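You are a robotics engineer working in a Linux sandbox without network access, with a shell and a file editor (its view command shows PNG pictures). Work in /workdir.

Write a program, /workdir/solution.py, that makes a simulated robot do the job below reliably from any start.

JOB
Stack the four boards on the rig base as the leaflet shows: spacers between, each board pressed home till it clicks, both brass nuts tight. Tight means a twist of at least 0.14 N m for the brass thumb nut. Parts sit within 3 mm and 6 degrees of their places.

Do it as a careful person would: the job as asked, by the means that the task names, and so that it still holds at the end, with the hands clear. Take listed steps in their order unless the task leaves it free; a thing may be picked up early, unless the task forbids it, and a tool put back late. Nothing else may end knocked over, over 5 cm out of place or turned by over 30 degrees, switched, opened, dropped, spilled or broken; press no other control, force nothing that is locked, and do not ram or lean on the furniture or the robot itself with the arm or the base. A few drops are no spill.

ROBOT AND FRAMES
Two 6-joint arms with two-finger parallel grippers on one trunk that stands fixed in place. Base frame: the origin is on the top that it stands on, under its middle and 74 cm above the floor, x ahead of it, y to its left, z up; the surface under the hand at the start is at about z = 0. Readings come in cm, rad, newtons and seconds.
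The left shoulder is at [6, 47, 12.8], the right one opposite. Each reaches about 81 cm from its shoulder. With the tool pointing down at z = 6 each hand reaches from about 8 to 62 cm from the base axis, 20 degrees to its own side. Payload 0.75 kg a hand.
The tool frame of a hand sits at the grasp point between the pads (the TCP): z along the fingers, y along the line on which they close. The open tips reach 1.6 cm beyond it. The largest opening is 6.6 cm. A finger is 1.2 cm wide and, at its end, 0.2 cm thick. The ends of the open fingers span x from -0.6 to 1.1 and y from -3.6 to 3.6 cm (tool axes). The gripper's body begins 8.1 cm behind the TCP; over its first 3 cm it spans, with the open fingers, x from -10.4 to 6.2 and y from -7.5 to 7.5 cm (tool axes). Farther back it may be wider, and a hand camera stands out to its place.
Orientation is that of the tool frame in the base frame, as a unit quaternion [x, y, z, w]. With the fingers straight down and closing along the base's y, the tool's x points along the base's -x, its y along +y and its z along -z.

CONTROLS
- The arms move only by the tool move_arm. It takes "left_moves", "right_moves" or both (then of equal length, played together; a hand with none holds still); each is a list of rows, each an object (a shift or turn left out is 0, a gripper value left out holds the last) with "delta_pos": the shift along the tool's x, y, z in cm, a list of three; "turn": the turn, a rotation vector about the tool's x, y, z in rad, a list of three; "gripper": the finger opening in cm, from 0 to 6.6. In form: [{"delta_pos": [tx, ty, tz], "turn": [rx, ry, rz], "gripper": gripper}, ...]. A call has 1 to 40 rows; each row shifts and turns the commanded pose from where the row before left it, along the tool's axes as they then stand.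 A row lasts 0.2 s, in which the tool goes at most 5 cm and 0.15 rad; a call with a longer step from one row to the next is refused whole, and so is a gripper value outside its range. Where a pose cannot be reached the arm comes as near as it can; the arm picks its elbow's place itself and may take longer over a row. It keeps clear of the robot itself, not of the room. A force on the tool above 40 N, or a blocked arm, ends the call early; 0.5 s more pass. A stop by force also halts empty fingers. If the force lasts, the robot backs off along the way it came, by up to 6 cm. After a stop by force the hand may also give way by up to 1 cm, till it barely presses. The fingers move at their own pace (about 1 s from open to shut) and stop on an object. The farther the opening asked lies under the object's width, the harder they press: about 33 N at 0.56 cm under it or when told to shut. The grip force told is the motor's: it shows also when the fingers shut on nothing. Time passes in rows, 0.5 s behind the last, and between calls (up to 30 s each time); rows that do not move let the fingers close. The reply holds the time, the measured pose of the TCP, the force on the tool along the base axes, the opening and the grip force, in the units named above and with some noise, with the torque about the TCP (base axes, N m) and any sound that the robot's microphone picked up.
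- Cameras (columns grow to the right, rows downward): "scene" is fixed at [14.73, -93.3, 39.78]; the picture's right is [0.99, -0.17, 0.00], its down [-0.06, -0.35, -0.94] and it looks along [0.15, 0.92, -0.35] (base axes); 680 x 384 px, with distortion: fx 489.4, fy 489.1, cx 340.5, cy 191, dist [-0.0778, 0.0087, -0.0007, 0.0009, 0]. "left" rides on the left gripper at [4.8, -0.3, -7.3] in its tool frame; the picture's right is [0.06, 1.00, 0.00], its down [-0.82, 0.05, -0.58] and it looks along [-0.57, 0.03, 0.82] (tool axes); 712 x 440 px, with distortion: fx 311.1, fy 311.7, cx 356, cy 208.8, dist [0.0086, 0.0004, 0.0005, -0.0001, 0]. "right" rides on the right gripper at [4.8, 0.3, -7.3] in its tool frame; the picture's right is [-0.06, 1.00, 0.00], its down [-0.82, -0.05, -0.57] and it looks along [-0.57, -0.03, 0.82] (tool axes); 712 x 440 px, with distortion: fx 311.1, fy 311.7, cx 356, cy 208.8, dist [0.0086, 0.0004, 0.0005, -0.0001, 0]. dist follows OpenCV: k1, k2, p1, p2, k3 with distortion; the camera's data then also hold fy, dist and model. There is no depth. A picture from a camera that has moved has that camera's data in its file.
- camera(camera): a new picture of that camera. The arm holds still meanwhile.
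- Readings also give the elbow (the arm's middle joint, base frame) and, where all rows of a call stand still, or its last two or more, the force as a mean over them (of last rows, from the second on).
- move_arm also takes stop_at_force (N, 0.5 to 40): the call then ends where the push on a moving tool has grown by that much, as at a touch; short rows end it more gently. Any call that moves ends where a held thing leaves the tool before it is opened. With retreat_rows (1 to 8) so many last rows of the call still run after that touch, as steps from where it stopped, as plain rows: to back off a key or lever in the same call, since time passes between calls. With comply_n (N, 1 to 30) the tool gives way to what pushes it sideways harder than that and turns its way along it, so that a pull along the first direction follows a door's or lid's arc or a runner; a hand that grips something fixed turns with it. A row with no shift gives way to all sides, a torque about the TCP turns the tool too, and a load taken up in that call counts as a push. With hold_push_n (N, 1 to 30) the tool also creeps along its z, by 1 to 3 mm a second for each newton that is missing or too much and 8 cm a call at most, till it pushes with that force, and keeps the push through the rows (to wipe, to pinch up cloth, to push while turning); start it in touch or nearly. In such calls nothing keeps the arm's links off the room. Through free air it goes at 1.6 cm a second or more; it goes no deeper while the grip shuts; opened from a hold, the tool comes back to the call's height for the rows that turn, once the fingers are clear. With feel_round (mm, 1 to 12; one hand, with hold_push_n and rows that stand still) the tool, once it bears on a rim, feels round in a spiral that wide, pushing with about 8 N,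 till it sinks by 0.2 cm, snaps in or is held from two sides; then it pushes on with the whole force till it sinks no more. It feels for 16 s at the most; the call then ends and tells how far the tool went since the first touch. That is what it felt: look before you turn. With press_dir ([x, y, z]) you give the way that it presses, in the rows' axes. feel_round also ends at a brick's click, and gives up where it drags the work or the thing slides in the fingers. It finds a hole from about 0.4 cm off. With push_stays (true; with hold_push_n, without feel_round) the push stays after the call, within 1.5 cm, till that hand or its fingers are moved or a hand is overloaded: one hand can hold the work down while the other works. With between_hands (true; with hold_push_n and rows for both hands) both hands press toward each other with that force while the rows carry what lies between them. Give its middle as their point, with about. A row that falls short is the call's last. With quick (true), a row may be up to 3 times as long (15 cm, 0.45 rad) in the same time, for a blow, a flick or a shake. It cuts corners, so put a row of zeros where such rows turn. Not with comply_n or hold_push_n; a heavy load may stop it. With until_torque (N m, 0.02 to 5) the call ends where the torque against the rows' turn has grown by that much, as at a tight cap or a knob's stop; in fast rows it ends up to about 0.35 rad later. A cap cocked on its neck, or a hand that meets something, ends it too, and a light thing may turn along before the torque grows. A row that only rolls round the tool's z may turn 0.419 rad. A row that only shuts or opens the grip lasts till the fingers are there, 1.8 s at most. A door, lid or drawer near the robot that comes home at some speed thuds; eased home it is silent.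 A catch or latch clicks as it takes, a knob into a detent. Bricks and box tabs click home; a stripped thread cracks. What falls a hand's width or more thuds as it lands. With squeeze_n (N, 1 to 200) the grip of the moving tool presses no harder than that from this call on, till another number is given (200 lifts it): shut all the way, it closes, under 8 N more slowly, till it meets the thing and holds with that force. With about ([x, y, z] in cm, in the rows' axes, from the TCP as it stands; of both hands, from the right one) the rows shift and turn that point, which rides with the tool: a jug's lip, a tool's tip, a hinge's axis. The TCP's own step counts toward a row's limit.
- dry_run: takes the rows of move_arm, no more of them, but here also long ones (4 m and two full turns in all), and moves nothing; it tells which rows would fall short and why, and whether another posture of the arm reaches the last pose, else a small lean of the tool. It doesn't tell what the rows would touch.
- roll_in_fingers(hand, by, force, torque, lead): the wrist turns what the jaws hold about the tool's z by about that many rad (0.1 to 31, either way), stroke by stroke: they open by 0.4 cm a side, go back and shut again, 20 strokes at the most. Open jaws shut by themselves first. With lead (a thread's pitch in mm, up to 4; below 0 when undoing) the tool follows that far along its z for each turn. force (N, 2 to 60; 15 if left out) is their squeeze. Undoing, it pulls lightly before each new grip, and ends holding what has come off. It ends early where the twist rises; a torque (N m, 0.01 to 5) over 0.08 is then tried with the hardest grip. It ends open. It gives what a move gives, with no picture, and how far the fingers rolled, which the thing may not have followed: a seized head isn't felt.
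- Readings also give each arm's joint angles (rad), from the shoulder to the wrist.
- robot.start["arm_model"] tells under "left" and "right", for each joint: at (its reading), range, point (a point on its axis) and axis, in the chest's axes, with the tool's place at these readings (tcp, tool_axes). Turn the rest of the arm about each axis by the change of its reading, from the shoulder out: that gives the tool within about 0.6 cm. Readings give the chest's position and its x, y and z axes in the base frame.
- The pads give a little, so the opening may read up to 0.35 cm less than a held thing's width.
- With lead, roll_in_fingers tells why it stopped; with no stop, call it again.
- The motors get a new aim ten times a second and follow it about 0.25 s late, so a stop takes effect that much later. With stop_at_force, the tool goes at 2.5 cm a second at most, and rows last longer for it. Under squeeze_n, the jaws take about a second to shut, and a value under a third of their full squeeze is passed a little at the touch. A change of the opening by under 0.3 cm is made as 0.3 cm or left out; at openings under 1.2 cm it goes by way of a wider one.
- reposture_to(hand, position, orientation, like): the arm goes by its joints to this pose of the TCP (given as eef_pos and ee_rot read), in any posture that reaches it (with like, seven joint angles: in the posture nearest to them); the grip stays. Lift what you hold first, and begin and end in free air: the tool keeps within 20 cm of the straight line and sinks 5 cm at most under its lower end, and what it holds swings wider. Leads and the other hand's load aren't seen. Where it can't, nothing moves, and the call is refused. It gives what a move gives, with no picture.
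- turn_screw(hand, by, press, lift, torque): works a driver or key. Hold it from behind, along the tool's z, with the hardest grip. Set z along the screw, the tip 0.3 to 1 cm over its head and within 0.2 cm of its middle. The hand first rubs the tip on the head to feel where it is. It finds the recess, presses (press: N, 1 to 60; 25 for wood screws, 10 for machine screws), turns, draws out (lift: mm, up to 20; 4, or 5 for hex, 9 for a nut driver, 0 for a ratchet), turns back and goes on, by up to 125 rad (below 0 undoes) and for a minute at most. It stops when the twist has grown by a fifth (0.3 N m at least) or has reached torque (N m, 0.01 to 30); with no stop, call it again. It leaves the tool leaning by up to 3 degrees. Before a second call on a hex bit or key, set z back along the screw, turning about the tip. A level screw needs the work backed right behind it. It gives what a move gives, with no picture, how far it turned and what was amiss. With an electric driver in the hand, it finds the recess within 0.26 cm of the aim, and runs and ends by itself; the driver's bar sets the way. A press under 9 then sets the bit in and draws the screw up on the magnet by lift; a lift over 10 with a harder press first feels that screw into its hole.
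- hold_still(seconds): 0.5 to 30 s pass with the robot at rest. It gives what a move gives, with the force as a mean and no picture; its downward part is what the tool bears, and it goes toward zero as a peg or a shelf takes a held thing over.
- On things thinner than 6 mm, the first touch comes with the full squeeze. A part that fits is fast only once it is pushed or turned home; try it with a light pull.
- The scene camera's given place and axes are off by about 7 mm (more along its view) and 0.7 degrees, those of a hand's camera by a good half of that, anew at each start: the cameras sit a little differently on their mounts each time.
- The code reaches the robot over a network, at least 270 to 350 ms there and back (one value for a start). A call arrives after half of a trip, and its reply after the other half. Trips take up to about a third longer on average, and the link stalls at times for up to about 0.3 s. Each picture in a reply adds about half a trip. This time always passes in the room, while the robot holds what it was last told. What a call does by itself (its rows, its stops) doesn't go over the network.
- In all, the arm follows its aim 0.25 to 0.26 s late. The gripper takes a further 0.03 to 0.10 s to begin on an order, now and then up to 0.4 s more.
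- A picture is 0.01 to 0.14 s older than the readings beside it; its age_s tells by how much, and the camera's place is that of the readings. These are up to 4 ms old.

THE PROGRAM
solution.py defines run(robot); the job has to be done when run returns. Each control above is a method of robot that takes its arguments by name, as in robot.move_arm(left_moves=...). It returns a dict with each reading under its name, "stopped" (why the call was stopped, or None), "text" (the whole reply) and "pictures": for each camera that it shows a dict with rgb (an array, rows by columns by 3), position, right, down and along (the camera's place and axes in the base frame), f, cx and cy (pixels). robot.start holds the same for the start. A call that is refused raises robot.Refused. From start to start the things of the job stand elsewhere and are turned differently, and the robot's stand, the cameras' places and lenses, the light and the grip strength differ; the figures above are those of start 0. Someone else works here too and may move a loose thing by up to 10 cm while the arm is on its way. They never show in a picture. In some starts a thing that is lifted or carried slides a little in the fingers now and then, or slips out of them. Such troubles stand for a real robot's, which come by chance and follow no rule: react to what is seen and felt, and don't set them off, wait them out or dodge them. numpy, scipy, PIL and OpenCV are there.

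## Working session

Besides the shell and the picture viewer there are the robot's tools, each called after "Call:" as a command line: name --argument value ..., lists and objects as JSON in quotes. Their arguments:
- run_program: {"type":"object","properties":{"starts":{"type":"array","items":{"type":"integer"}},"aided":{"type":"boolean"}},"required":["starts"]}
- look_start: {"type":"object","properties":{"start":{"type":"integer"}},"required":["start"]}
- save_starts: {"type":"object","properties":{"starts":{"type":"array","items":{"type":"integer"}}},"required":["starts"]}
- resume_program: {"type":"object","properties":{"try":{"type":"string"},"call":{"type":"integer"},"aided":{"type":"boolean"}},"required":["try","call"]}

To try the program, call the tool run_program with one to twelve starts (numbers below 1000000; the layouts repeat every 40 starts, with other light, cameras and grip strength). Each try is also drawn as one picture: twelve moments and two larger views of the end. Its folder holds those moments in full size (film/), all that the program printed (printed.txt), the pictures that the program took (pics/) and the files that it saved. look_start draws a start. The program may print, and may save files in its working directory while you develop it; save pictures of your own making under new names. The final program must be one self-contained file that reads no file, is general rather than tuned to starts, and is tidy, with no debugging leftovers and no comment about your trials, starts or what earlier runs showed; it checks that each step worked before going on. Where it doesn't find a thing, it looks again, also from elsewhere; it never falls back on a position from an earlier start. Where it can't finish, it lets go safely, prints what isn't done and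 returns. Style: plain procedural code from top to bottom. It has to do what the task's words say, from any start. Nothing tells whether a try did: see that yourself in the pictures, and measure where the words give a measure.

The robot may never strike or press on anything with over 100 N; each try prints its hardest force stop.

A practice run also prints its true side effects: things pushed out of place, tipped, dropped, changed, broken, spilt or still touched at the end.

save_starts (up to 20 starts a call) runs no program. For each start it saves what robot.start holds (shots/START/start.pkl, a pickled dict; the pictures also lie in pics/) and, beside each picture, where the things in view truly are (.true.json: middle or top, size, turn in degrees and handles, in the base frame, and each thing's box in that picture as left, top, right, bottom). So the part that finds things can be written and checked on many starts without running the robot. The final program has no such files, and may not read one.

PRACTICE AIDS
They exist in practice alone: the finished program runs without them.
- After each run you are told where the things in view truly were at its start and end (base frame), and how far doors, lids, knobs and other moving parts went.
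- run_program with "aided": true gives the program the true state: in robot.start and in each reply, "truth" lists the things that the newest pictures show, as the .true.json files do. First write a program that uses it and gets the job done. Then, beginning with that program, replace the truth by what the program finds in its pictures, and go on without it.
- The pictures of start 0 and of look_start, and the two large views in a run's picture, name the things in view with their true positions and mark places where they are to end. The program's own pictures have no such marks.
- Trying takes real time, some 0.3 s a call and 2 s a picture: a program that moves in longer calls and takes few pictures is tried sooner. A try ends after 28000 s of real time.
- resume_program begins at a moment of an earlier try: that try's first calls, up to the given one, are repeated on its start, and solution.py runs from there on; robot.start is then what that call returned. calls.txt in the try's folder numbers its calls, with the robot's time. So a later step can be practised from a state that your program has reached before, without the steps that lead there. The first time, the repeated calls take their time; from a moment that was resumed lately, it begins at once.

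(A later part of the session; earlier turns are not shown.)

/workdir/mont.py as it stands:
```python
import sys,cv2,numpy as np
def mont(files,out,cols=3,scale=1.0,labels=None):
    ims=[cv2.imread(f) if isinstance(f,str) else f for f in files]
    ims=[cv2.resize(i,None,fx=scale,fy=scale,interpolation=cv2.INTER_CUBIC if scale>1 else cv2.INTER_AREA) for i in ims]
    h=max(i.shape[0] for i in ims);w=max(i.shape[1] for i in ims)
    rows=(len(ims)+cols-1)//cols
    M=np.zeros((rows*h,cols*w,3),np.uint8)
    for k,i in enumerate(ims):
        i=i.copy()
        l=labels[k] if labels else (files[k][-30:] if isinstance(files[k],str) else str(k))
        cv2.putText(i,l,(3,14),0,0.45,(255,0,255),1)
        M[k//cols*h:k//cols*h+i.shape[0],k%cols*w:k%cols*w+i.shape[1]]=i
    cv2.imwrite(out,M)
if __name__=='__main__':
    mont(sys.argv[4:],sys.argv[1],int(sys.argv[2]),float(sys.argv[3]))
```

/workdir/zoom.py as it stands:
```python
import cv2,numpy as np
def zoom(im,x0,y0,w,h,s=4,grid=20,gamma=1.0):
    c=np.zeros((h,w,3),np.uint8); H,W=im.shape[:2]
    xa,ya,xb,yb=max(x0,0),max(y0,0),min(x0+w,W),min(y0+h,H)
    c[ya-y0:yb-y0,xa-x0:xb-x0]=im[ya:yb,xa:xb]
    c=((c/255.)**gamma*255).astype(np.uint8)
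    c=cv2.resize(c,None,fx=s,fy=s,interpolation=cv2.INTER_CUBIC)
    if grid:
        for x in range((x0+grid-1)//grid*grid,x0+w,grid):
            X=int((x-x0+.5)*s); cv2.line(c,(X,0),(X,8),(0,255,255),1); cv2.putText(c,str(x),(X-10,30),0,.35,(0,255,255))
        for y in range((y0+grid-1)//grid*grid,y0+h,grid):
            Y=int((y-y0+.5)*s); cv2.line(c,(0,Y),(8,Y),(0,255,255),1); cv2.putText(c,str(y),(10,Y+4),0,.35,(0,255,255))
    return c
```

```bash
cd /workdir; cat src/b_edges.py src/d_find.py devhook.py
```

```text
# ---------------------------------------------------------------- pictures and outlines

def project(view, camera, points):
    local = carry(inverse(camera), points)
    depth = np.maximum(local[..., 2], 0.5)
    x, y = local[..., 0] / depth, local[..., 1] / depth
    k1, k2, p1, p2, k3 = view["dist"]
    r2 = np.minimum(x * x + y * y, 9.0)
    gain = 1 + r2 * (k1 + r2 * (k2 + r2 * k3))
    return np.stack([view["f"] * (x * gain + 2 * p1 * x * y + p2 * (r2 + 2 * x * x)) + view["cx"],
                     view["fy"] * (y * gain + p1 * (r2 + 2 * y * y) + 2 * p2 * x * y) + view["cy"]], -1)


def sample(image, pixels, method=cv2.INTER_LINEAR):
    pixels = np.atleast_2d(pixels).astype(np.float32)
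    pixels = pixels[None] if pixels.ndim == 2 else pixels
    return cv2.remap(image, pixels[..., 0], pixels[..., 1], method)


# An outline has one row for each edge point: place, direction along the edge, direction outward,
# the colour mix that falls outward (zeros: any change of colour), and how far lower the edge shows where
# its side faces the camera.

def side(a, b, outward, mix, count, drop=0.0):
    a, b = np.array(a, float), np.array(b, float)
    rest = np.r_[(b - a) / np.linalg.norm(b - a), outward, mix, drop]
    return np.c_[np.linspace(a, b, count), np.tile(rest, (count, 1))]


def rectangle(half, z, mix, drop=0.0):
    (hx, hy), sides = half, []
    for s in (-1, 1):
        sides.append(side([s * hx, 0.4 - hy, z], [s * hx, hy - 0.4, z], s * X, mix, 28, drop))
        sides.append(side([0.4 - hx, s * hy, z], [hx - 0.4, s * hy, z], s * Y, mix, 18, drop))
    return np.vstack(sides)


def circle(centre, radius, mix, count):
    angle = np.arange(count) * 2 * np.pi / count
    outward = np.c_[np.cos(angle), np.sin(angle), 0 * angle]
    return np.c_[centre + radius * outward, np.cross(Z, outward), outward, np.tile(np.r_[mix, 0], (count, 1))]


GREY = np.ones(3) / 3
COLOUR_MIX = {"green": [-0.7, 0.7, 0], "red": [0.7, -0.7, 0], "blue": [-0.7, 0, 0.7], "white": GREY}
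ROUND_MIX = {"spacer": [0, 0, 1], "nut": [0.4, 0.4, -1]}
RING_MIX = {"green": [0.8, 0.2, 0], "red": [0, 0.8, 0.2], "blue": [0.7, 0.3, -0.3], "white": [0.5, 0.5, -1.2]}


def rig_outline(plate=True):
    screws = [circle(np.multiply(SCREW_AT, [sx, sy, 1]), SCREW_R, GREY, 10) for sx in (-1, 1) for sy in (-1, 1)]
    return np.vstack([rectangle(RIG_HALF, RIG_TOP, -GREY, 0.07)] + plate * [rectangle(PLATE_HALF, PLATE_TOP, GREY, 0.09)] + screws)


def board_outline(colour):
    edge = rectangle(BOARD_HALF, 0, COLOUR_MIX[colour], 0.025)
    beside_header = (np.abs(edge[:, 6]) > 0.5) & (np.abs(edge[:, 1]) < np.where(edge[:, 0] > 0, 2.8, 1.5))
    rings = [circle([HOLE_X, s * HOLE_Y, 0], RING_R, RING_MIX[colour], 20) for s in (-1, 1)]
    holes = [circle([HOLE_X, s * HOLE_Y, 0], HOLE_R, -GREY, 10) for s in (-1, 1)]
    return np.vstack([edge[~beside_header]] + rings + holes)


def round_outline(kind):
    top = ROUND[kind]["high"] * Z
    return np.vstack([circle(top, ROUND[kind]["r"], np.zeros(3), 36), circle(top, ROUND[kind]["bore"], -GREY, 12)])


def contour(kind, eye):
    """The contour and the bore of a spacer or nut, as a camera at eye sees them."""
    size, mix, edges = ROUND[kind], ROUND_MIX[kind], []
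    for s, z in ((-1, size["hem"]), (1, size["high"])):
        rim, flank = circle(z * Z, size["r"], mix, 28), s * np.cross(Z, eye) / np.hypot(*eye[:2])
        edges.append(rim[(rim[:, 6:8] @ eye[:2] > size["r"]) != (s * (eye[2] - z) > 0)])
        if np.hypot(*eye[:2]) > 0.5 * abs(eye[2]):
            edges.append(side(size["r"] * flank + (size["hem"] + 0.15) * Z, size["r"] * flank + (size["high"] - 0.15) * Z, flank, mix, 7))
        if s * eye[2] > 0.4 * np.linalg.norm(eye) and (s > 0 or kind == "spacer"):
            edges.append(circle(z * Z, size["bore"], -GREY, 12))
        elif s > 0 and kind == "nut":
            edges += [side(0.4 * flank, -0.4 * flank, -Z, mix, 6)]
            edges += [side(k * COLLAR_R * flank + 0.1 * Z, k * COLLAR_R * flank + 0.5 * Z, k * flank, mix, 4) for k in (-1, 1)]
    return np.vstack(edges)


def find_edges(view, camera, outline, place, reach):
    """Seek each outline point across its edge. Gives the points (in the outline's frame), their pixels,
    the edges' normals in the picture, and how many points were in view."""
    points = outline[:, :3].copy()
    facing = ((carry(inverse(place), camera[:3, 3]) - points) * outline[:, 6:9]).sum(1) > 0
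    points[:, 2] -= facing * outline[:, 12]
    eye = inverse(place) @ camera
    pixel = project(view, eye, points)
    along = project(view, eye, points + 0.01 * outline[:, 3:6]) - pixel
    along /= np.linalg.norm(along, axis=1)[:, None] + 1e-12
    normal = along[:, ::-1] * [1, -1]
    normal *= np.sign((normal * (project(view, eye, points + 0.01 * outline[:, 6:9]) - pixel)).sum(1))[:, None]
    offsets = np.arange(-reach - 1, reach + 1.01, 0.25)
    track = pixel[:, None] + normal[:, None] * offsets[:, None]
    profile = sum(sample(view["rgb"], track + k * along[:, None], cv2.INTER_CUBIC) for k in (-1, 0, 1)) / 3
    change, mix = profile[:, :-6] - profile[:, 6:], outline[:, None, 9:12]
    fall = np.where(mix.any(2), (change * mix).sum(2), np.linalg.norm(change, axis=2))
    best = fall[:, 1:-1].argmax(1) + 1
    before, peak, after = (fall[np.arange(len(fall)), best + k] for k in (-1, 0, 1))
    offset = offsets[best + 3] + 0.25 * np.clip((before - after) / (2 * (before - 2 * peak + after) - 1e-6), -1, 1)
    found = pixel + normal * offset[:, None]
    in_view = sample(view["clear"], pixel, cv2.INTER_NEAREST)[0] > 0
    good = in_view & (sample(view["clear"], found, cv2.INTER_NEAREST)[0] > 0) & (peak > 7) & (peak >= np.maximum(before, after))
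    return points[good], found[good], normal[good], in_view.sum()


def fit_outline(view, camera, outline, place, slack, reaches):
    """Move an outline from place till it lies on the picture's edges; slack tells how far (cm, rad) it may
    go along and about each axis. Gives its pose, the share of its visible points that fit, their number, and
    the root of the information that the picture holds on a nudge of that pose."""
    slack = np.r_[np.maximum(slack, 1e-5), 0.3]
    state = np.zeros(7)  # the nudge, and by how many pixels bright areas bleed outward
    for reach in reaches:
        points, found, normal, in_view = find_edges(view, camera, outline, nudge(place, state[:6]), reach)
        if len(points) < 8:
            return place, 0.0, 0, np.zeros((6, 6))
        bleed = edge_signs(outline, points)

        def misses(step):
            moved = carry(nudge(place, step[:6]), points)
            return ((project(view, camera, moved) - found) * normal).sum(1) + bleed * step[6]

        for _ in range(4):
            miss = misses(state)
            slope = np.stack([(misses(state + 1e-4 * e) - miss) / 1e-4 for e in np.eye(7)], 1)
            weight = 1 / (1 + (miss / (0.1 + reach / 5)) ** 2) ** 2 / 0.5 ** 2
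            normal_matrix = slope.T @ (slope * weight[:, None])
            state = state - np.linalg.solve(normal_matrix + np.diag(slack ** -2), slope.T @ (miss * weight) + state / slack ** 2)
    fitting = int((np.abs(misses(state)) < max(0.8, 0.4 * reaches[-1])).sum())
    normal_matrix[6, 6] += slack[6] ** -2
    information = normal_matrix[:6, :6] - np.outer(normal_matrix[:6, 6], normal_matrix[6, :6]) / normal_matrix[6, 6]
    values, vectors = np.linalg.eigh(information)
    return nudge(place, state[:6]), fitting / max(in_view, 1), fitting, (vectors * np.sqrt(np.maximum(values, 0))).T


def edge_signs(outline, points):
    nearest = np.abs(points[:, None, :2] - outline[None, :, :2]).sum(2).argmin(1)
    return np.clip(outline[nearest, 9:12].sum(1), -1, 1)


def fit_contour(view, kind, place, slack):
    """Fit a spacer or nut that is within a few millimetres of place, as finely as its distance allows."""
    eye = carry(inverse(place), view["camera"][:3, 3])
    reaches = np.array([0.35, 0.25, 0.18, 0.15]) * max(view["f"] / np.linalg.norm(eye), 12)
    return fit_outline(view, view["camera"], contour(kind, eye), place, slack, reaches)


# ---------------------------------------------------------------- finding the loose parts

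def round_about(image, radius):
    """The image as seen from each pixel in eight directions, radius px away."""
    shifts = [np.float32([[1, 0, radius * np.cos(a)], [0, 1, radius * np.sin(a)]]) for a in np.arange(8) * np.pi / 4]
    return np.stack([cv2.warpAffine(image, shift, image.shape[1::-1], borderMode=cv2.BORDER_REPLICATE) for shift in shifts])


def seek_holes(view, height, centre=None, half=26.0):
    """The x and y of the darkest small holes at this height, and how dark each is against its rim."""
    scale = 10
    image, valid, corner = top_view(view, height, scale, centre, half)
    image = cv2.GaussianBlur(np.log(image[..., :2].mean(2) + 12), (0, 0), 1.0)
    depth = np.sort(round_about(image, 0.44 * scale), 0)[:3].mean(0) - image
    tops = peaks(depth * cv2.erode(valid.astype(np.uint8), np.ones((11, 11))) - 0.08, 70, scale + 1)
    return corner + tops / scale, depth[tuple(tops.T)]


def colours_at(view, points):
    pixels = project(view, view["camera"], points)
    return sample(view["rgb"], pixels)[0][sample(view["clear"], pixels, cv2.INTER_NEAREST)[0] > 0]


def seek_round(view, kind):
    """Spacers or nuts that stand on the table, by their bore and their pale or golden face: (pose, score) of each."""
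    size, found = ROUND[kind], []
    for (x, y), depth in zip(*seek_holes(view, size["high"])):
        face, beyond = (np.log(12 + colours_at(view, circle([x, y, size["high"]], size["r"] + d, GREY, 12)[:, :3]))
                        for d in (-0.17, 0.2))
        if min(len(face), len(beyond)) < 12:
            continue
        golden, paler = np.median(face[:, 0] - face[:, 2]), np.sort((face - beyond)[:, 2])
        if kind == "spacer":
            rim = 2 * paler[5] * (golden < 0.55)
        else:
            rim = np.sort(np.linalg.norm(face - beyond, axis=1))[3] * (golden > 0.6 or paler[3] > 0.15)
        if rim > 0.08:
            place, share, _, _ = fit_outline(view, view["camera"], round_outline(kind), flat(x, y, 0),
                                             [0.2, 0.2, 0, 0, 0, 0], (3, 2, 1.5))
            score = share * np.sqrt(min(depth, 4 * rim) * min(depth, rim))
            if share > (0.45 if kind == "spacer" else 0.65) and score > 0.27 and not on_rig(place):
                found.append((place, score))
    return found


def find_round(view, kind, near):
    """From close by, the pose of a spacer or nut that stands within 2 cm of near, or None."""
    holes = seek_holes(view, near[2, 3] + ROUND[kind]["high"], near[:3, 3], 2.0)[0]
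    fits = [fit_contour(view, kind, flat(x, y, 0, near[2, 3]), [0.3, 0.3, 0.05, 0, 0, 0]) for x, y in [near[:2, 3], *holes[:4]]]
    place, share, count, _ = max(fits, key=lambda fit: fit[2])
    trace("round", share, count, place[:3, 3] - near[:3, 3])
    return flat(*place[:2, 3], 0, near[2, 3]) if share > 0.55 and count > 20 else None


def colour_names(view, points):
    return ["white" if rgb.min() > 0.55 * rgb.max() else ["red", "green", "blue"][rgb.argmax()]
            for rgb in colours_at(view, points) if rgb.max() > 35 and np.ptp(rgb) + rgb.max() > 75]


def colour_of(view, board):
    """The colour of a board at this pose, or None if its face there is not of one colour."""
    names = colour_names(view, carry(board, [[x, y, 0] for x in (-1.6, 0.3, 2.4) for y in (-4.6, -3.4, 3.4, 4.6)]))
    return next((name for name in ORDER if names.count(name) >= 7), None)


def seek_boards(view):
    """The pose of each board that lies on the table, by its colour: found by its two holes or where it was before."""
    holes, fits = seek_holes(view, BOARD_LYING)[0], []
    guesses = [(part["place"], (12, 8)) for part in S["parts"] if part["kind"] in ORDER]
    for a, b in np.argwhere(np.abs(np.linalg.norm(holes[:, None] - holes, axis=2) - 2 * HOLE_Y) < 0.25):
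        dx, dy = holes[b] - holes[a]
        guesses.append((flat(*(holes[a] + holes[b]) / 2, np.arctan2(-dx, dy), BOARD_LYING) @ pose(-HOLE_X * X), ()))
    for guess, reaches in guesses:
        colour = colour_of(view, guess)
        if colour in ORDER[S["level"]:] and not on_rig(guess):
            place, share, count, _ = fit_outline(view, view["camera"], board_outline(colour), guess,
                                                 [0.2, 0.2, 0.15, 0.01, 0.01, 0.03], (*reaches, 5, 3, 2, 2))
            if share > 0.75 and count > 70:
                fits.append((count, colour, flat(*place[:2, 3], yaw_of(place), BOARD_LYING)))
    return {colour: place for _, colour, place in sorted(fits, key=lambda fit: fit[0])}


def on_rig(place):
    return (np.abs(carry(inverse(S["rig"]), place[:3, 3])[:2]) < PLATE_HALF).all()


def enter(kind, place, score=1.0):
    """Put a loose part on the list, in the stead of what was listed for it before."""
    S["parts"] = [part for part in S["parts"] if part["kind"] != kind or kind in ROUND and apart(part, place) > 0.5]
    S["parts"].append(dict(kind=kind, place=place, score=score))
    return S["parts"][-1]


def note_parts(view):
    """List what this picture shows on the table, but for the holes of larger parts that look like smaller ones."""
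    for colour, place in seek_boards(view).items():
        enter(colour, place)
    for kind in ROUND:
        for place, score in seek_round(view, kind):
            enter(kind, place, score)
    covers = [part for part in S["parts"] if part["kind"] != "spacer"]
    S["parts"] = [part for part in S["parts"] if part["kind"] in ORDER or
                  all(apart(cover, part["place"]) > 0 for cover in covers if cover["kind"] != part["kind"])]


def apart(part, place):
    """How far a place lies outside a part's footprint."""
    x, y, _ = np.abs(carry(inverse(part["place"]), place[:3, 3]))
    if part["kind"] in ROUND:
        return np.hypot(x, y) - ROUND[part["kind"]]["r"]
    half = PLATE_HALF if part["kind"] == "rig" else BOARD_HALF
    return max(x - half[0], y - half[1])


def fit_fallen(view, kind, spot):
    """The pose of the middle of a spacer or nut that lies at this spot, and the share of its contour that fits."""
    size, fits = ROUND[kind], []
    middle = pose((size["high"] + size["hem"]) / 2 * Z)
    for tilt, heading, shift in product(size["tilts"], np.arange(16) * np.pi / 8, (0, 0.4, 0.8)):
        height = 0.93 * size["r"] * np.sin(tilt) + (size["high"] - size["hem"]) / 2 * np.cos(tilt)
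        place = spot @ flat(0, 0, heading, height) @ pose(shift * size["r"] * X, rot(tilt * Y)) @ inverse(middle)
        for _ in range(2):
            place, share, _, _ = fit_contour(view, kind, place, [0.3, 0.3, 0, 0, 0, 0.2])
        fits.append((place @ middle, share))
    return max(fits, key=lambda fit: fit[1])


def seek_fallen(view, kind):
    """Spacers or nuts that lie on their side or askew on the bare table: (pose of its middle, score) of each."""
    radius, scale, found = ROUND[kind]["r"], 6, []
    image, valid, corner = top_view(view, radius, scale, half=22)
    image = cv2.GaussianBlur(np.log(image + 12), (0, 0), 0.35 * radius * scale)
    contrast = np.sort((image - round_about(image, (radius + 0.75) * scale)) @ ROUND_MIX[kind], 0)[:3].mean(0)
    unlike_table = np.linalg.norm(image - np.median(image[valid], 0), axis=2)
    contrast *= np.sort(round_about(unlike_table, (radius + 1.2) * scale), 0)[5] < 0.7
    contrast *= cv2.erode(valid.astype(np.uint8), np.ones((2 * scale + 1,) * 2))
    for top in peaks(contrast - 0.08, 30, 2 * scale + 1):
        spot = flat(*(corner + top / scale), 0)
        if len(found) < 4 and not on_rig(spot) and all(apart(part, spot) > 0.4 for part in S["parts"]):
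            place, share = fit_fallen(view, kind, spot)
            found.append((place, share * min(1, contrast[tuple(top)] / 0.2)))
    return [fit for fit in found if fit[1] > 0.4]


def known(kind):
    return [part for part in S["parts"] if part["kind"] == kind]


def survey(robot):
    """Look over the table till all the parts are known."""
    for place in TABLE:
        if len(known("spacer")) >= 2 * len(ORDER) and len(known("nut")) >= 2 and all(map(known, ORDER)):
            return
        note_parts(look_down_on(robot, place))

# ---- development hooks (never part of the final file)
import pickle, time, traceback, copy
np.set_printoptions(suppress=True, linewidth=200, precision=2)
class Spy:
    def __init__(self, robot):
        self._r = robot; self.start = robot.start; self.Refused = robot.Refused; self.n = 0; self.truth = robot.start.get('truth')
    def __getattr__(self, name):
        def call(**k):
            r = getattr(self._r, name)(**k)
            if name != 'dry_run': self.n += 1
            if isinstance(r, dict):
                if r.get('truth'): self.truth = r['truth']
                dump('call', self.n, name, k, {a: b for a, b in r.items() if a != 'pictures'})
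                if r.get('heard') or r.get('stopped'): LOG('  !', self.n, name, r.get('heard'), (r.get('stopped') or '')[:110], r.get('right_opening'))
            return r
        return call
def dump(*a):
    with open('log.pkl', 'ab') as f: pickle.dump(a, f)
def LOG(*a):
    with open('trace.txt', 'a') as f: print(*a, file=f)
def fmt(x):
    if isinstance(x, np.ndarray) and x.shape == (6,): return str((x * [10, 10, 10, 57, 57, 57]).round(1))
    if isinstance(x, (float, np.floating)): return '%.2f' % x
    return str(x)
def trace(tag, *a):
    r = S['reply']; LOG('  ', ROBOT.n, tag, *map(fmt, a), *([] if tag in ('rig', 'load', 'board', 'round', 'spacer', 'fallen', 'calibration') else ['F', r['right_wrist_force'], 'Tz', r['right_ft_torque'][2]]))
_look = look
def look(robot):
    v = _look(robot); w = dict(v); w['rgb'] = cv2.imencode('.png', v['rgb'].astype(np.uint8))[1]; w.pop('clear')
    dump('view', robot.n, w, S.get('tag'), {k: v for k, v in S.items() if k not in ('reply', 'sightings')}); return v
def snap(robot):
    dump('state', robot.n, {k: v for k, v in S.items() if k != 'reply'})
def tie(robot):
    t = [t for t in robot.start.get('truth') or [] if t['name'] == 'rig base'] or truths(robot, 'rig base')
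    if t: t = t[0]; S['own'] = S['rig'] @ inverse(flat(*t['centre'][:2], np.radians(t['yaw'] + 90)))
def own(p): return carry(S['own'], p)
def truths(robot, name): return [t for t in robot.truth or [] if t['name'] == name]
def tagged(name):
    f = globals()[name]
    def g(robot, *a, **k):
        old = S.get('tag'); S['tag'] = name
        if name == 'survey' and 'own' not in S: tie(robot)
        if name in ('put_on', 'stand_up') or name == 'tighten': snap(robot); LOG(robot.n, name, *[x for x in a if not isinstance(x, np.ndarray)], 't', S['reply']['clock'])
        try: return f(robot, *a, **k)
        finally: S['tag'] = old
    globals()[name] = g
for _n in ('calibrate', 'survey', 'pick', 'hover', 'put_on', 'is_in_place', 'stand_up', 'next_part', 'locate_rig', 'tighten'): tagged(_n)
def restore(robot, run, n):
    global ROBOT
    robot = ROBOT = Spy(robot); robot.n = n; S.update(load=None, clicks=0)
    with open(f'/workdir/runs/{run}/log.pkl', 'rb') as f:
        while True:
            try: e = pickle.load(f)
            except EOFError: break
            if e[1] > n: break
            if e[0] == 'state': S.update(e[2])
            if e[0] == 'view': S.update(e[4])
            if e[0] == 'call' and 'right_eef_pos' in e[4]: last = e[4]
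            if e[0] == 'call' and e[4].get('truth'): robot.truth = e[4]['truth']
    note(last); S.setdefault('aim', S['q'].copy()); snap(robot); return robot
_run = run
def run(robot):
    global ROBOT
    robot = ROBOT = Spy(robot)
    try: _run(robot)
    except Exception: LOG(' | '.join(traceback.format_exc().split('\n')[-8:])); print(traceback.format_exc()[-120:])
    snap(robot); LOG('end', robot.n)
```

```bash
cd /workdir; grep -n -A42 "put_on nut -1" runs/031_start1027/trace.txt | cut -c1-200 | head -70; echo; grep -n -A30 "put_on red" runs/031_start872/trace.txt | cut -c1-200
```

```text
138:311 put_on nut -1 t 546.1
139-   313 round 0.68 27 [-0.1  -0.07 -0.  ]
140-   320 load 0.80 40 [-0.5 -0.7  0.  -0.   3.5  0. ]
141-   320 rig [(0.96, 78), (0.96, 78), (0.94, 48), (0.94, 48)] [-0.1 -0.   0.4 -0.  -0.   0. ]
142-   324 aligned [-0.1 -0.   0.8 -0.  -0.  -0.1] F [0.2, -0.9, 1.9] Tz 0.12
143-   325 down [ 0.4 -0.3  3.  -0.2  0.1  0.1] F [1.4, 0.2, 2.9] Tz 0.11
144-   326 seated [ 0.4 -0.  -0.7 -0.1 -0.1  0.2] F [1.2, 2.7, 6.3] Tz -0.06
145-   330 round 0.90 36 [ 0.03  0.01 -0.04]
146-330 tighten -1 t 578.6
147-   334 round 1.00 40 [-0.08 -0.05  0.03]
148-   336 grip 2.37 [0.25 0.07 2.33] 11.28 F [-3.2, -2.3, 0.6] Tz 0.08
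149-   337 inch -2.78 0.00 11.23 F [-0.5, -1.4, 12.9] Tz 0.15
150-   338 inch -2.74 -0.02 11.23 F [-1.9, -1.6, 8.9] Tz 0.1
151-   339 rolled free 2.85 2.37 [0.15 0.04 2.17] 11.06 [-90.0] F [-5.6, -7.9, 9.7] Tz 0.13
152-   344 round 0.97 39 [0.04 0.03 0.06]
153-   346 grip 2.34 [-0.    0.08  2.34] 11.22 F [-4.2, -2.7, -0.1] Tz -0.01
154-   347 inch -2.81 0.00 11.16 F [1.7, 1.0, 13.0] Tz 0.13
155-   348 inch -2.77 0.00 11.16 F [-0.9, -1.6, 8.1] Tz 0.13
156-   349 rolled free 2.85 2.22 [-0.16  0.03  2.2 ] 11.03 [-90.0] F [-3.2, -2.6, 8.2] Tz 0.13
157-   354 round 1.00 40 [-0.02 -0.01  0.04]
158-   357 grip 2.31 [0.31 0.08 2.36] 11.19 F [-2.1, -1.8, 0.8] Tz 0.01
159-   358 inch -2.81 -0.05 11.18 F [-1.3, -1.2, 13.3] Tz 0.08
160-   359 inch -2.77 0.01 11.17 F [-2.3, -3.4, 7.5] Tz 0.14
161-   360 rolled free 2.84 2.22 [0.23 0.03 2.25] 11.02 [-90.0] F [-0.5, -1.6, 11.5] Tz 0.18
162-   364 round 1.00 40 [ 0.01 -0.01  0.03]
163-   367 grip 2.22 [0.27 0.08 2.28] 11.06 F [-0.1, 0.3, 0.1] Tz -0.05
164-   368 inch -2.80 -0.06 11.04 F [-2.6, -1.6, 10.8] Tz 0.07
165-   369 inch -2.76 0.00 11.04 F [-4.1, -3.8, 9.2] Tz 0.13
166-   370 rolled free 2.85 2.22 [0.19 0.03 2.15] 10.86 [-90.0] F [-6.3, -7.2, 5.2] Tz 0.16
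167-   374 round 0.97 39 [-0.01 -0.01  0.02]
168-   376 grip 2.34 [0.1  0.1  2.31] 11.02 F [-1.4, -0.8, 0.2] Tz -0.14
169-   377 inch -2.81 -0.06 10.98 F [1.4, 0.5, 11.7] Tz 0.07
170-   378 inch -2.77 0.05 10.98 F [0.7, -0.4, 8.4] Tz 0.18
171-   379 rolled free 2.84 2.22 [-0.07  0.02  2.18] 10.83 [-90.0] F [1.9, 0.3, 10.9] Tz 0.17
172-   383 round 0.97 39 [ 0.03  0.02 -0.  ]
173-   385 grip 2.31 [0.03 0.07 2.41] 11.06 F [-1.6, -1.8, -0.2] Tz -0.01
174-   386 inch -2.81 0.04 11.05 F [0.7, -1.2, 9.9] Tz 0.17
175-   387 inch -2.77 0.01 11.05 F [0.5, -0.8, 10.4] Tz 0.14
176-   388 rolled free 2.84 2.22 [-0.12  0.03  2.32] 10.93 [-90.0] F [0.8, 0.3, 10.6] Tz 0.18
177-   393 round 0.97 39 [ 0.02 -0.02 -0.02]
178-   396 grip 2.31 [0.17 0.11 2.36] 10.96 F [0.3, 0.9, 0.0] Tz 0.06
179-   397 inch -2.81 0.00 10.95 F [0.2, 1.5, 10.3] Tz 0.13
180-   398 inch -2.77 0.04 10.95 F [-3.9, -3.7, 9.1] Tz 0.17

62:133 put_on red 0 t 233.6
63-   146 load 0.43 41 [-1.3  0.8  8.4  0.4 12.4 -0.6]
64-   146 rig [(0.81, 79), (0.81, 79), (0.89, 63), (0.89, 63)] [-0.2 -0.6  1.  -0.   0.   0. ]
65-  ! 147 move_arm None stopped in row 10 (right hand): the held thing left the tool; the commanded pose is now the measured one 0.0
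66-   147 LOST [ 30.45 -16.25  11.62] F [-0.8, -2.7, -0.5] Tz 0.03
67-   151 board 0.21 15 [ 0.9 -2.9 -0.2 -0.1 -0.1 -0.3]
68-   153 board 0.19 21 [ 0.8  0.6 -6.1 -1.4 -0.1 -0.2]
69-   155 board 0.23 26 [ 0.8  0.6 -6.3 -1.2 -0.2 -0.2]
70-end 209
```

```bash
cd /workdir; cat tmp/t62.py; cat tmp/t66.py; python3 tmp/t66.py '031*' | head -40
```

```text
import glob,re,sys,numpy as np,collections
np.set_printoptions(suppress=True,linewidth=200,precision=2)
R=collections.defaultdict(list)
for f in sorted(sum([glob.glob('runs/%s/trace.txt'%g) for g in sys.argv[1:]],[])):
    k=None
    for l in open(f):
        w=l.split()
        if len(w)<2: continue
        if w[1]=='put_on': k=w[2] if w[2] in('spacer','nut') else 'board'
        if w[1] in('aligned','down','felt','seated','further'):
            v=np.array(re.search(r'\[(.*?)\]',l).group(1).replace(',',' ').split(),float)
            if w[1]=='aligned': row={}
            row[w[1]]=v
            if w[1]=='seated': R[k,'felt' in row].append(np.r_[row['aligned'][:2],row['down'][:3],v[:2]])
for k in sorted(R): A=np.array(R[k]); print(k,len(A),'al/down/seated mean',A.mean(0),'sd',A.std(0))
import glob,re,sys,numpy as np,collections
np.set_printoptions(suppress=True,linewidth=200,precision=1)
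N=collections.Counter(); D=[]
for f in sorted(sum([glob.glob('runs/%s/trace.txt'%g) for g in sys.argv[1:]],[])):
    k=None; i=0
    for l in open(f):
        w=l.split()
        if len(w)<2: continue
        if w[1]=='put_on': k=w[2]; i=0
        if w[1]=='load':
            i+=1
            v=np.array(re.search(r'\[(.*?)\]',l).group(1).replace(',',' ').split(),float); N[k in('nut','spacer') and k or 'board']+=1
            if abs(v[2])>2 or abs(v[0])>2.5 or abs(v[4])>5 or float(w[2])<.5: print(f.split('/')[1],w[0],k,i,w[2],v)
        if w[1]=='down' and k=='nut' and '031' in f: D.append(float(re.search(r'\[(.*?)\]',l).group(1).split()[2]))
print(N,sorted(D))
031_start1027 157 red 1 0.56 [ 0.5 -1.2 -9.3  0.9 -1.6  0.2]
031_start1027 292 white 2 0.72 [ 1.5  0.   4.7  0.2  1.4 -0.5]
031_start727 90 green 2 0.90 [-0.1  0.   5.8  0.9 -0.3  0.7]
031_start727 302 white 1 0.66 [-0.5  0.8 -6.  -0.4 -0.   0.2]
031_start799 282 white 1 0.66 [-0.5  1.   5.8 -0.1 -0.7  0.5]
031_start831 158 red 2 0.92 [ 0.2  0.   4.1 -0.1 -0.9  0.7]
031_start831 203 spacer 1 0.69 [ 2.8 -0.3  0.1 -0.1  2.8  0. ]
031_start831 329 white 1 0.68 [ 1.3 -0.2  3.3  0.1  0.3  0.2]
031_start872 146 red 1 0.43 [-1.3  0.8  8.4  0.4 12.4 -0.6]
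031_start985 240 blue 1 0.85 [-1.7 -0.5  6.9 -0.4  0.3 -1. ]
031_start985 320 white 1 0.82 [-0.5 -0.5  6.1  0.3  0.3 -1. ]
Counter({'board': 136, 'spacer': 93, 'nut': 22}) [0.3, 0.8, 2.5, 2.5, 2.5, 2.8, 2.9, 3.0, 3.4, 3.4, 3.5, 3.7, 3.9, 4.0, 4.3, 4.4, 4.7, 4.8, 5.1, 5.2, 5.3, 5.4]
```

```bash
cd /workdir; grep -A32 "put_on nut 1" runs/031_start1027/trace.txt | cut -c1-220; sed -n 140,150p runs/031_start872/calls.txt | cut -c1-200; ls runs/031_start872/pics | tail -32 | head -12
```

```text
404 put_on nut 1 t 759.8
   406 round 0.78 31 [-0.1  -0.03 -0.05]
   413 load 0.75 38 [ 0.1 -0.7  0.3  0.1  0.4 -0. ]
   413 rig [(0.95, 96), (0.96, 97), (0.95, 56), (0.95, 56)] [ 0.5  0.2  0.1  0.  -0.   0. ]
   415 aligned [ 0.6  0.8 -0.2 -0.3 -0.4  0.3] F [7.4, 11.9, 1.1] Tz -0.07
   416 down [ 0.  -0.2  0.8 -0.3  0.4 -0.2] F [0.8, 1.2, 2.7] Tz -0.11
  ! 418 move_arm None stopped in row 1 (right hand): the force on the tool changed by as much as was asked; the commanded pose now l 2.22
   418 felt [ 7.8 -1.5  6.7 -0.4  1.1 -0.8] F [1.5, 1.3, -0.9] Tz -0.01
   418 PUT BACK F [1.5, 1.3, -0.9] Tz -0.01
  ! 419 move_arm None stopped in row 11 (right hand): the force on the tool passed its limit at 54 N (the readings are from after th 2.01
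   419 LOST [ 26.97 -11.92  10.34] F [-1.1, -0.7, -0.6] Tz -0.13
475 stand_up nut t 957.3
   477 fallen []
477 stand_up nut t 968.4
   479 fallen []
479 stand_up nut t 977.5
   481 fallen []
481 stand_up nut t 987.4
   483 fallen [(array([63.44, -2.7 ,  1.21]), array([ 0.24, -0.75,  0.61]), np.float64(0.63))]
483 stand_up nut t 993.7
   485 fallen []
end 487
140 245.9 s move_arm
141 248.2 s move_arm
142 249.4 s move_arm
143 251.3 s move_arm
144 253.0 s move_arm
145 256.8 s move_arm
146 257.1 s camera
147 260.9 s move_arm
148 262.7 s move_arm
149 264.1 s move_arm
150 265.4 s move_arm
210_right.json
210_right.png
212_right.json
212_right.png
215_right.json
215_right.png
217_right.json
217_right.png
219_right.json
219_right.png
221_right.json
221_right.png
```

```bash
cd /workdir; ls runs | wc -l; ls runs | sed 's/_.*//' | sort | uniq -c | tr '\n' ' '; echo; grep -B3 "LOST" runs/*/trace.txt | cut -c1-190 | grep -v "^--" | head -80
```

```text
109
      1 002       1 004       1 005       3 006       1 007       2 008       1 009       8 010       1 011       1 012       1 013       1 014       1 015       3 016       1 017      12 018       1 019       6 020      12 021       6 022       2 024      12 025       4 026      12 027       1 028       1 029       1 030      12 031 
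runs/018_start14/trace.txt-   354 rolled 2.52 2.28 [-0.37  0.04  2.17] F [3.0, 2.2, 3.9] Tz 0.29
runs/018_start14/trace.txt-356 put_nut 1 t 670.6
runs/018_start14/trace.txt-  ! 363 move_arm None stopped in row 4 (right hand): the held thing left the tool; the commanded pose is now the measured one 0.0
runs/018_start14/trace.txt:   363 LOST [ 23.6  -26.27   4.71] F [-1.4, -1.2, 0.0] Tz -0.03
runs/021_start14/trace.txt-   391 rolled tight 1.67 2.28 [-0.04  0.03  2.22] F [1.9, 0.7, 8.5] Tz 0.47
runs/021_start14/trace.txt-393 put_on nut 1 t 731.5
runs/021_start14/trace.txt-  ! 400 move_arm None stopped in row 4 (right hand): the held thing left the tool; the commanded pose is now the measured one 0.0
runs/021_start14/trace.txt:   400 LOST [ 23.59 -26.41   4.6 ] F [-2.3, -0.8, 0.0] Tz -0.08
runs/031_start1027/trace.txt-   418 felt [ 7.8 -1.5  6.7 -0.4  1.1 -0.8] F [1.5, 1.3, -0.9] Tz -0.01
runs/031_start1027/trace.txt-   418 PUT BACK F [1.5, 1.3, -0.9] Tz -0.01
runs/031_start1027/trace.txt-  ! 419 move_arm None stopped in row 11 (right hand): the force on the tool passed its limit at 54 N (the readings are from after th 2.01
runs/031_start1027/trace.txt:   419 LOST [ 26.97 -11.92  10.34] F [-1.1, -0.7, -0.6] Tz -0.13
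runs/031_start872/trace.txt-   146 load 0.43 41 [-1.3  0.8  8.4  0.4 12.4 -0.6]
runs/031_start872/trace.txt-   146 rig [(0.81, 79), (0.81, 79), (0.89, 63), (0.89, 63)] [-0.2 -0.6  1.  -0.   0.   0. ]
runs/031_start872/trace.txt-  ! 147 move_arm None stopped in row 10 (right hand): the held thing left the tool; the commanded pose is now the measured one 0.0
runs/031_start872/trace.txt:   147 LOST [ 30.45 -16.25  11.62] F [-0.8, -2.7, -0.5] Tz 0.03
```

```bash
cd /workdir; python3 tmp/t66.py '02*' '01*' | head -70
```

```text
016_start0 79 None 3 0.76 [-2.7 -0.7  0.2 -0.2  0.6  0.2]
016_start1 309 None 15 0.82 [-0.7 -0.7  9.   0.4  0.1  0.1]
018_start25 142 None 11 0.86 [-2.7  0.6 -0.9  0.3 -0.4 -0.2]
018_start35 282 None 23 0.64 [ 1.   1.1  4.5  0.1 -1.3 -0.4]
018_start5 125 None 10 0.56 [-7.2 -0.1 -0.  -0.1 -1.1 -0. ]
021_start14 282 white 1 0.39 [ 0.  -1.   5.9 -0.4 -6.3  1.6]
021_start25 311 white 1 0.34 [-2.5  0.8 -0.1  3.5  0.2 -1.8]
021_start35 212 blue 1 0.86 [ 1.   1.2  4.5 -0.4 -3.1 -0.6]
021_start35 283 white 1 0.46 [-0.9  1.2  5.1  0.2 -1.8 -0.1]
021_start35 303 white 2 0.49 [-0.3  1.2  2.9  0.3 -1.1 -0.4]
021_start35 305 white 3 0.79 [-0.4  1.2  3.   0.1 -0.8 -0.5]
022_start35 146 nut 1 0.44 [ 0.9  1.3  0.2  0.   1.3 -0. ]
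025_start12 259 spacer 1 0.53 [ 5.9  1.2  0.   0.3 -0.9  0. ]
025_start19 168 red 1 0.85 [-0.1  0.8 -2.2 -0.1 -0.3 -0.1]
025_start19 332 white 3 0.68 [ 0.3 -0.1 -1.2 -1.9  6.2  0.7]
025_start35 285 white 1 0.41 [ 1.   1.1 -0.1  0.3 -0.7 -0.1]
025_start6 298 white 1 0.48 [ 0.3 -0.5 -0.5 -0.2 -0.3  0.1]
025_start7 301 white 1 0.65 [ 0.8 -0.6 -5.3 -0.1 -0.2  0.5]
025_start8 94 green 2 0.90 [-0.2 -0.   2.8 -0.4 -0.5 -0.2]
027_start473 275 white 1 0.47 [ 1.5  0.7  0.   3.9 -1.5 -0.1]
Counter({'board': 618, 'spacer': 299, 'nut': 83}) []
```

```bash
cd /workdir; grep -A14 "put_on red" runs/031_start1027/trace.txt | cut -c1-170; grep -A12 "put_on white" runs/031_start727/trace.txt | cut -c1-170;  cat dev.py
```

```text
143 put_on red 0 t 262.0
   157 load 0.56 53 [ 0.5 -1.2 -9.3  0.9 -1.6  0.2]
   157 rig [(0.71, 82), (0.73, 83), (0.9, 71), (0.9, 71)] [ 0.3 -0.6  0.8  0.  -0.   0.1]
   159 load 0.85 88 [-2.4  0.2  0.8 -0.   1.4 -0.3]
   161 aligned [ 0.4  0.2 -0.3 -0.1  0.3 -0.1] F [8.1, 8.9, 0.6] Tz 0.09
   162 down [ 0.  -0.4  5.2 -0.2  0.3  0. ] F [-3.6, -3.5, 0.2] Tz -0.05
   163 load 0.80 82 [ 0. -0. -0.  0.  0. -0.]
   164 seated [-0.6 -0.2 -5.9 -0.2  0.3 -0. ] F [-0.1, 0.0, 4.5] Tz -0.05
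   168 board 0.90 73 [ 0.2 -0.2 -0.2  0.4 -0.  -0. ]
   173 pressed 15 0 0 [-0.2 -0.1 -6.  -0.4  0.3 -0.1] F [0.2, -2.7, 17.1] Tz 0.1
   174 pressed 18 0 0 [-0.1 -0.1 -6.  -0.4  0.4 -0.1] F [-1.4, -3.0, 19.6] Tz 0.08
  ! 175 move_arm snap  1.74
   175 pressed 21 0 1 [-0.1 -0.1 -5.8 -0.5  0.5 -0.1] F [-2.3, -4.1, 22.5] Tz 0.11
177 put_on spacer -1 t 320.8
   179 round 0.90 36 [-0.05  0.04  0.  ]
285 put_on white 0 t 495.7
   302 load 0.66 71 [-0.5  0.8 -6.  -0.4 -0.   0.2]
   302 rig [(0.85, 87), (0.85, 87), (0.9, 53), (0.9, 53)] [ 0.2  0.2  0.3  0.  -0.   0.1]
   304 load 0.83 90 [ 0.1  0.1 -0.2  0.1  0.3 -0.1]
   309 aligned [ 1.2  0.5  0.6 -0.1  0.2  0.1] F [6.0, 6.4, 0.0] Tz 0.11
   310 down [-0.7  0.7  7.6  0.3 -0.2  0.1] F [-2.9, -3.7, 0.3] Tz -0.08
   311 load 0.72 77 [ 0.   0.  -0.   0.  -0.1 -0.1]
   312 seated [-0.6  0.7 -3.6  0.1 -0.2  0. ] F [6.5, 4.9, -2.9] Tz -0.24
   316 board 0.81 57 [-0.8  0.2  1.6  0.1 -1.3  1.2]
  ! 321 move_arm snap  0.0
   321 pressed 15 0 1 [-1.9 -3.6 -0.  -0.8  1.  -0. ] F [-4.5, -5.8, 17.5] Tz 0.05
323 put_on nut -1 t 554.9
   325 round 0.80 32 [-0.   -0.05 -0.02]
import glob,pickle,json,sys,os,time
for f in sorted(glob.glob('/workdir/src/*.py')): exec(open(f).read())
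from scipy.spatial.transform import Rotation as Rot
np.set_printoptions(suppress=True,linewidth=200,precision=2)
from mont import mont
from zoom import zoom
def cam_of(p):
    u,_,vt=np.linalg.svd(np.stack([p['right'],p['down'],p['along']],1)); return pose(p['position'],u@vt)
def tool_of(r): return pose(r['right_eef_pos'],Rot.from_quat(r['right_ee_rot']).as_matrix())
def bgr(a): return np.clip(a[:,:,::-1],0,255).astype(np.uint8).copy()
def loadlog(d):
    L=[]
    with open(d+'/log.pkl','rb') as f:
        while True:
            try: L.append(pickle.load(f))
            except EOFError: break
    return L
def views_of(L,final=True):
    """views with the run's final calibration"""
    last=[e for e in L if e[0]=='state']
    V=[]
    for e in L:
        if e[0]=='view':
            v=dict(e[2]); v['rgb']=cv2.imdecode(v['rgb'],1).astype(np.float32); v['n']=e[1]; v['tag']=e[3]; v['S']=e[4]
            S.update(e[4])
            if final and last:
                S.update(last[-1][2]); v['camera']=true_camera(v,S['numbers']); v['tool']=correction(v['links'],S['numbers'])@v['given']@inverse(S['mount'])
            v['clear']=clear_of_fingers(v,5); V.append(v)
    return V
def draw(im,v,pts,col=(255,0,255),r=1,off=(0,0),s=1):
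    for u in project(v,v['camera'],np.atleast_2d(pts)):
        u=(u-off+.5)*s-.5
        if np.abs(u).max()<5000: cv2.circle(im,(int(round(u[0]*16)),int(round(u[1]*16))),int(r*16),col,-1,cv2.LINE_AA,4)
def own_of(L):
    """transform from true base coordinates to the run's own, and the first calibrated state"""
    st=next(e[4] if e[0]=='view' else e[2] for e in L if e[0]=='view' and e[4]['calibrated'] or e[0]=='state' and e[2].get('calibrated'))
    t=next(t for e in L if e[0]=='call' for t in e[4].get('truth') or [] if t['name']=='rig base')
    return st['rig']@inverse(flat(*t['centre'][:2],np.radians(t['yaw']+90))),st
```

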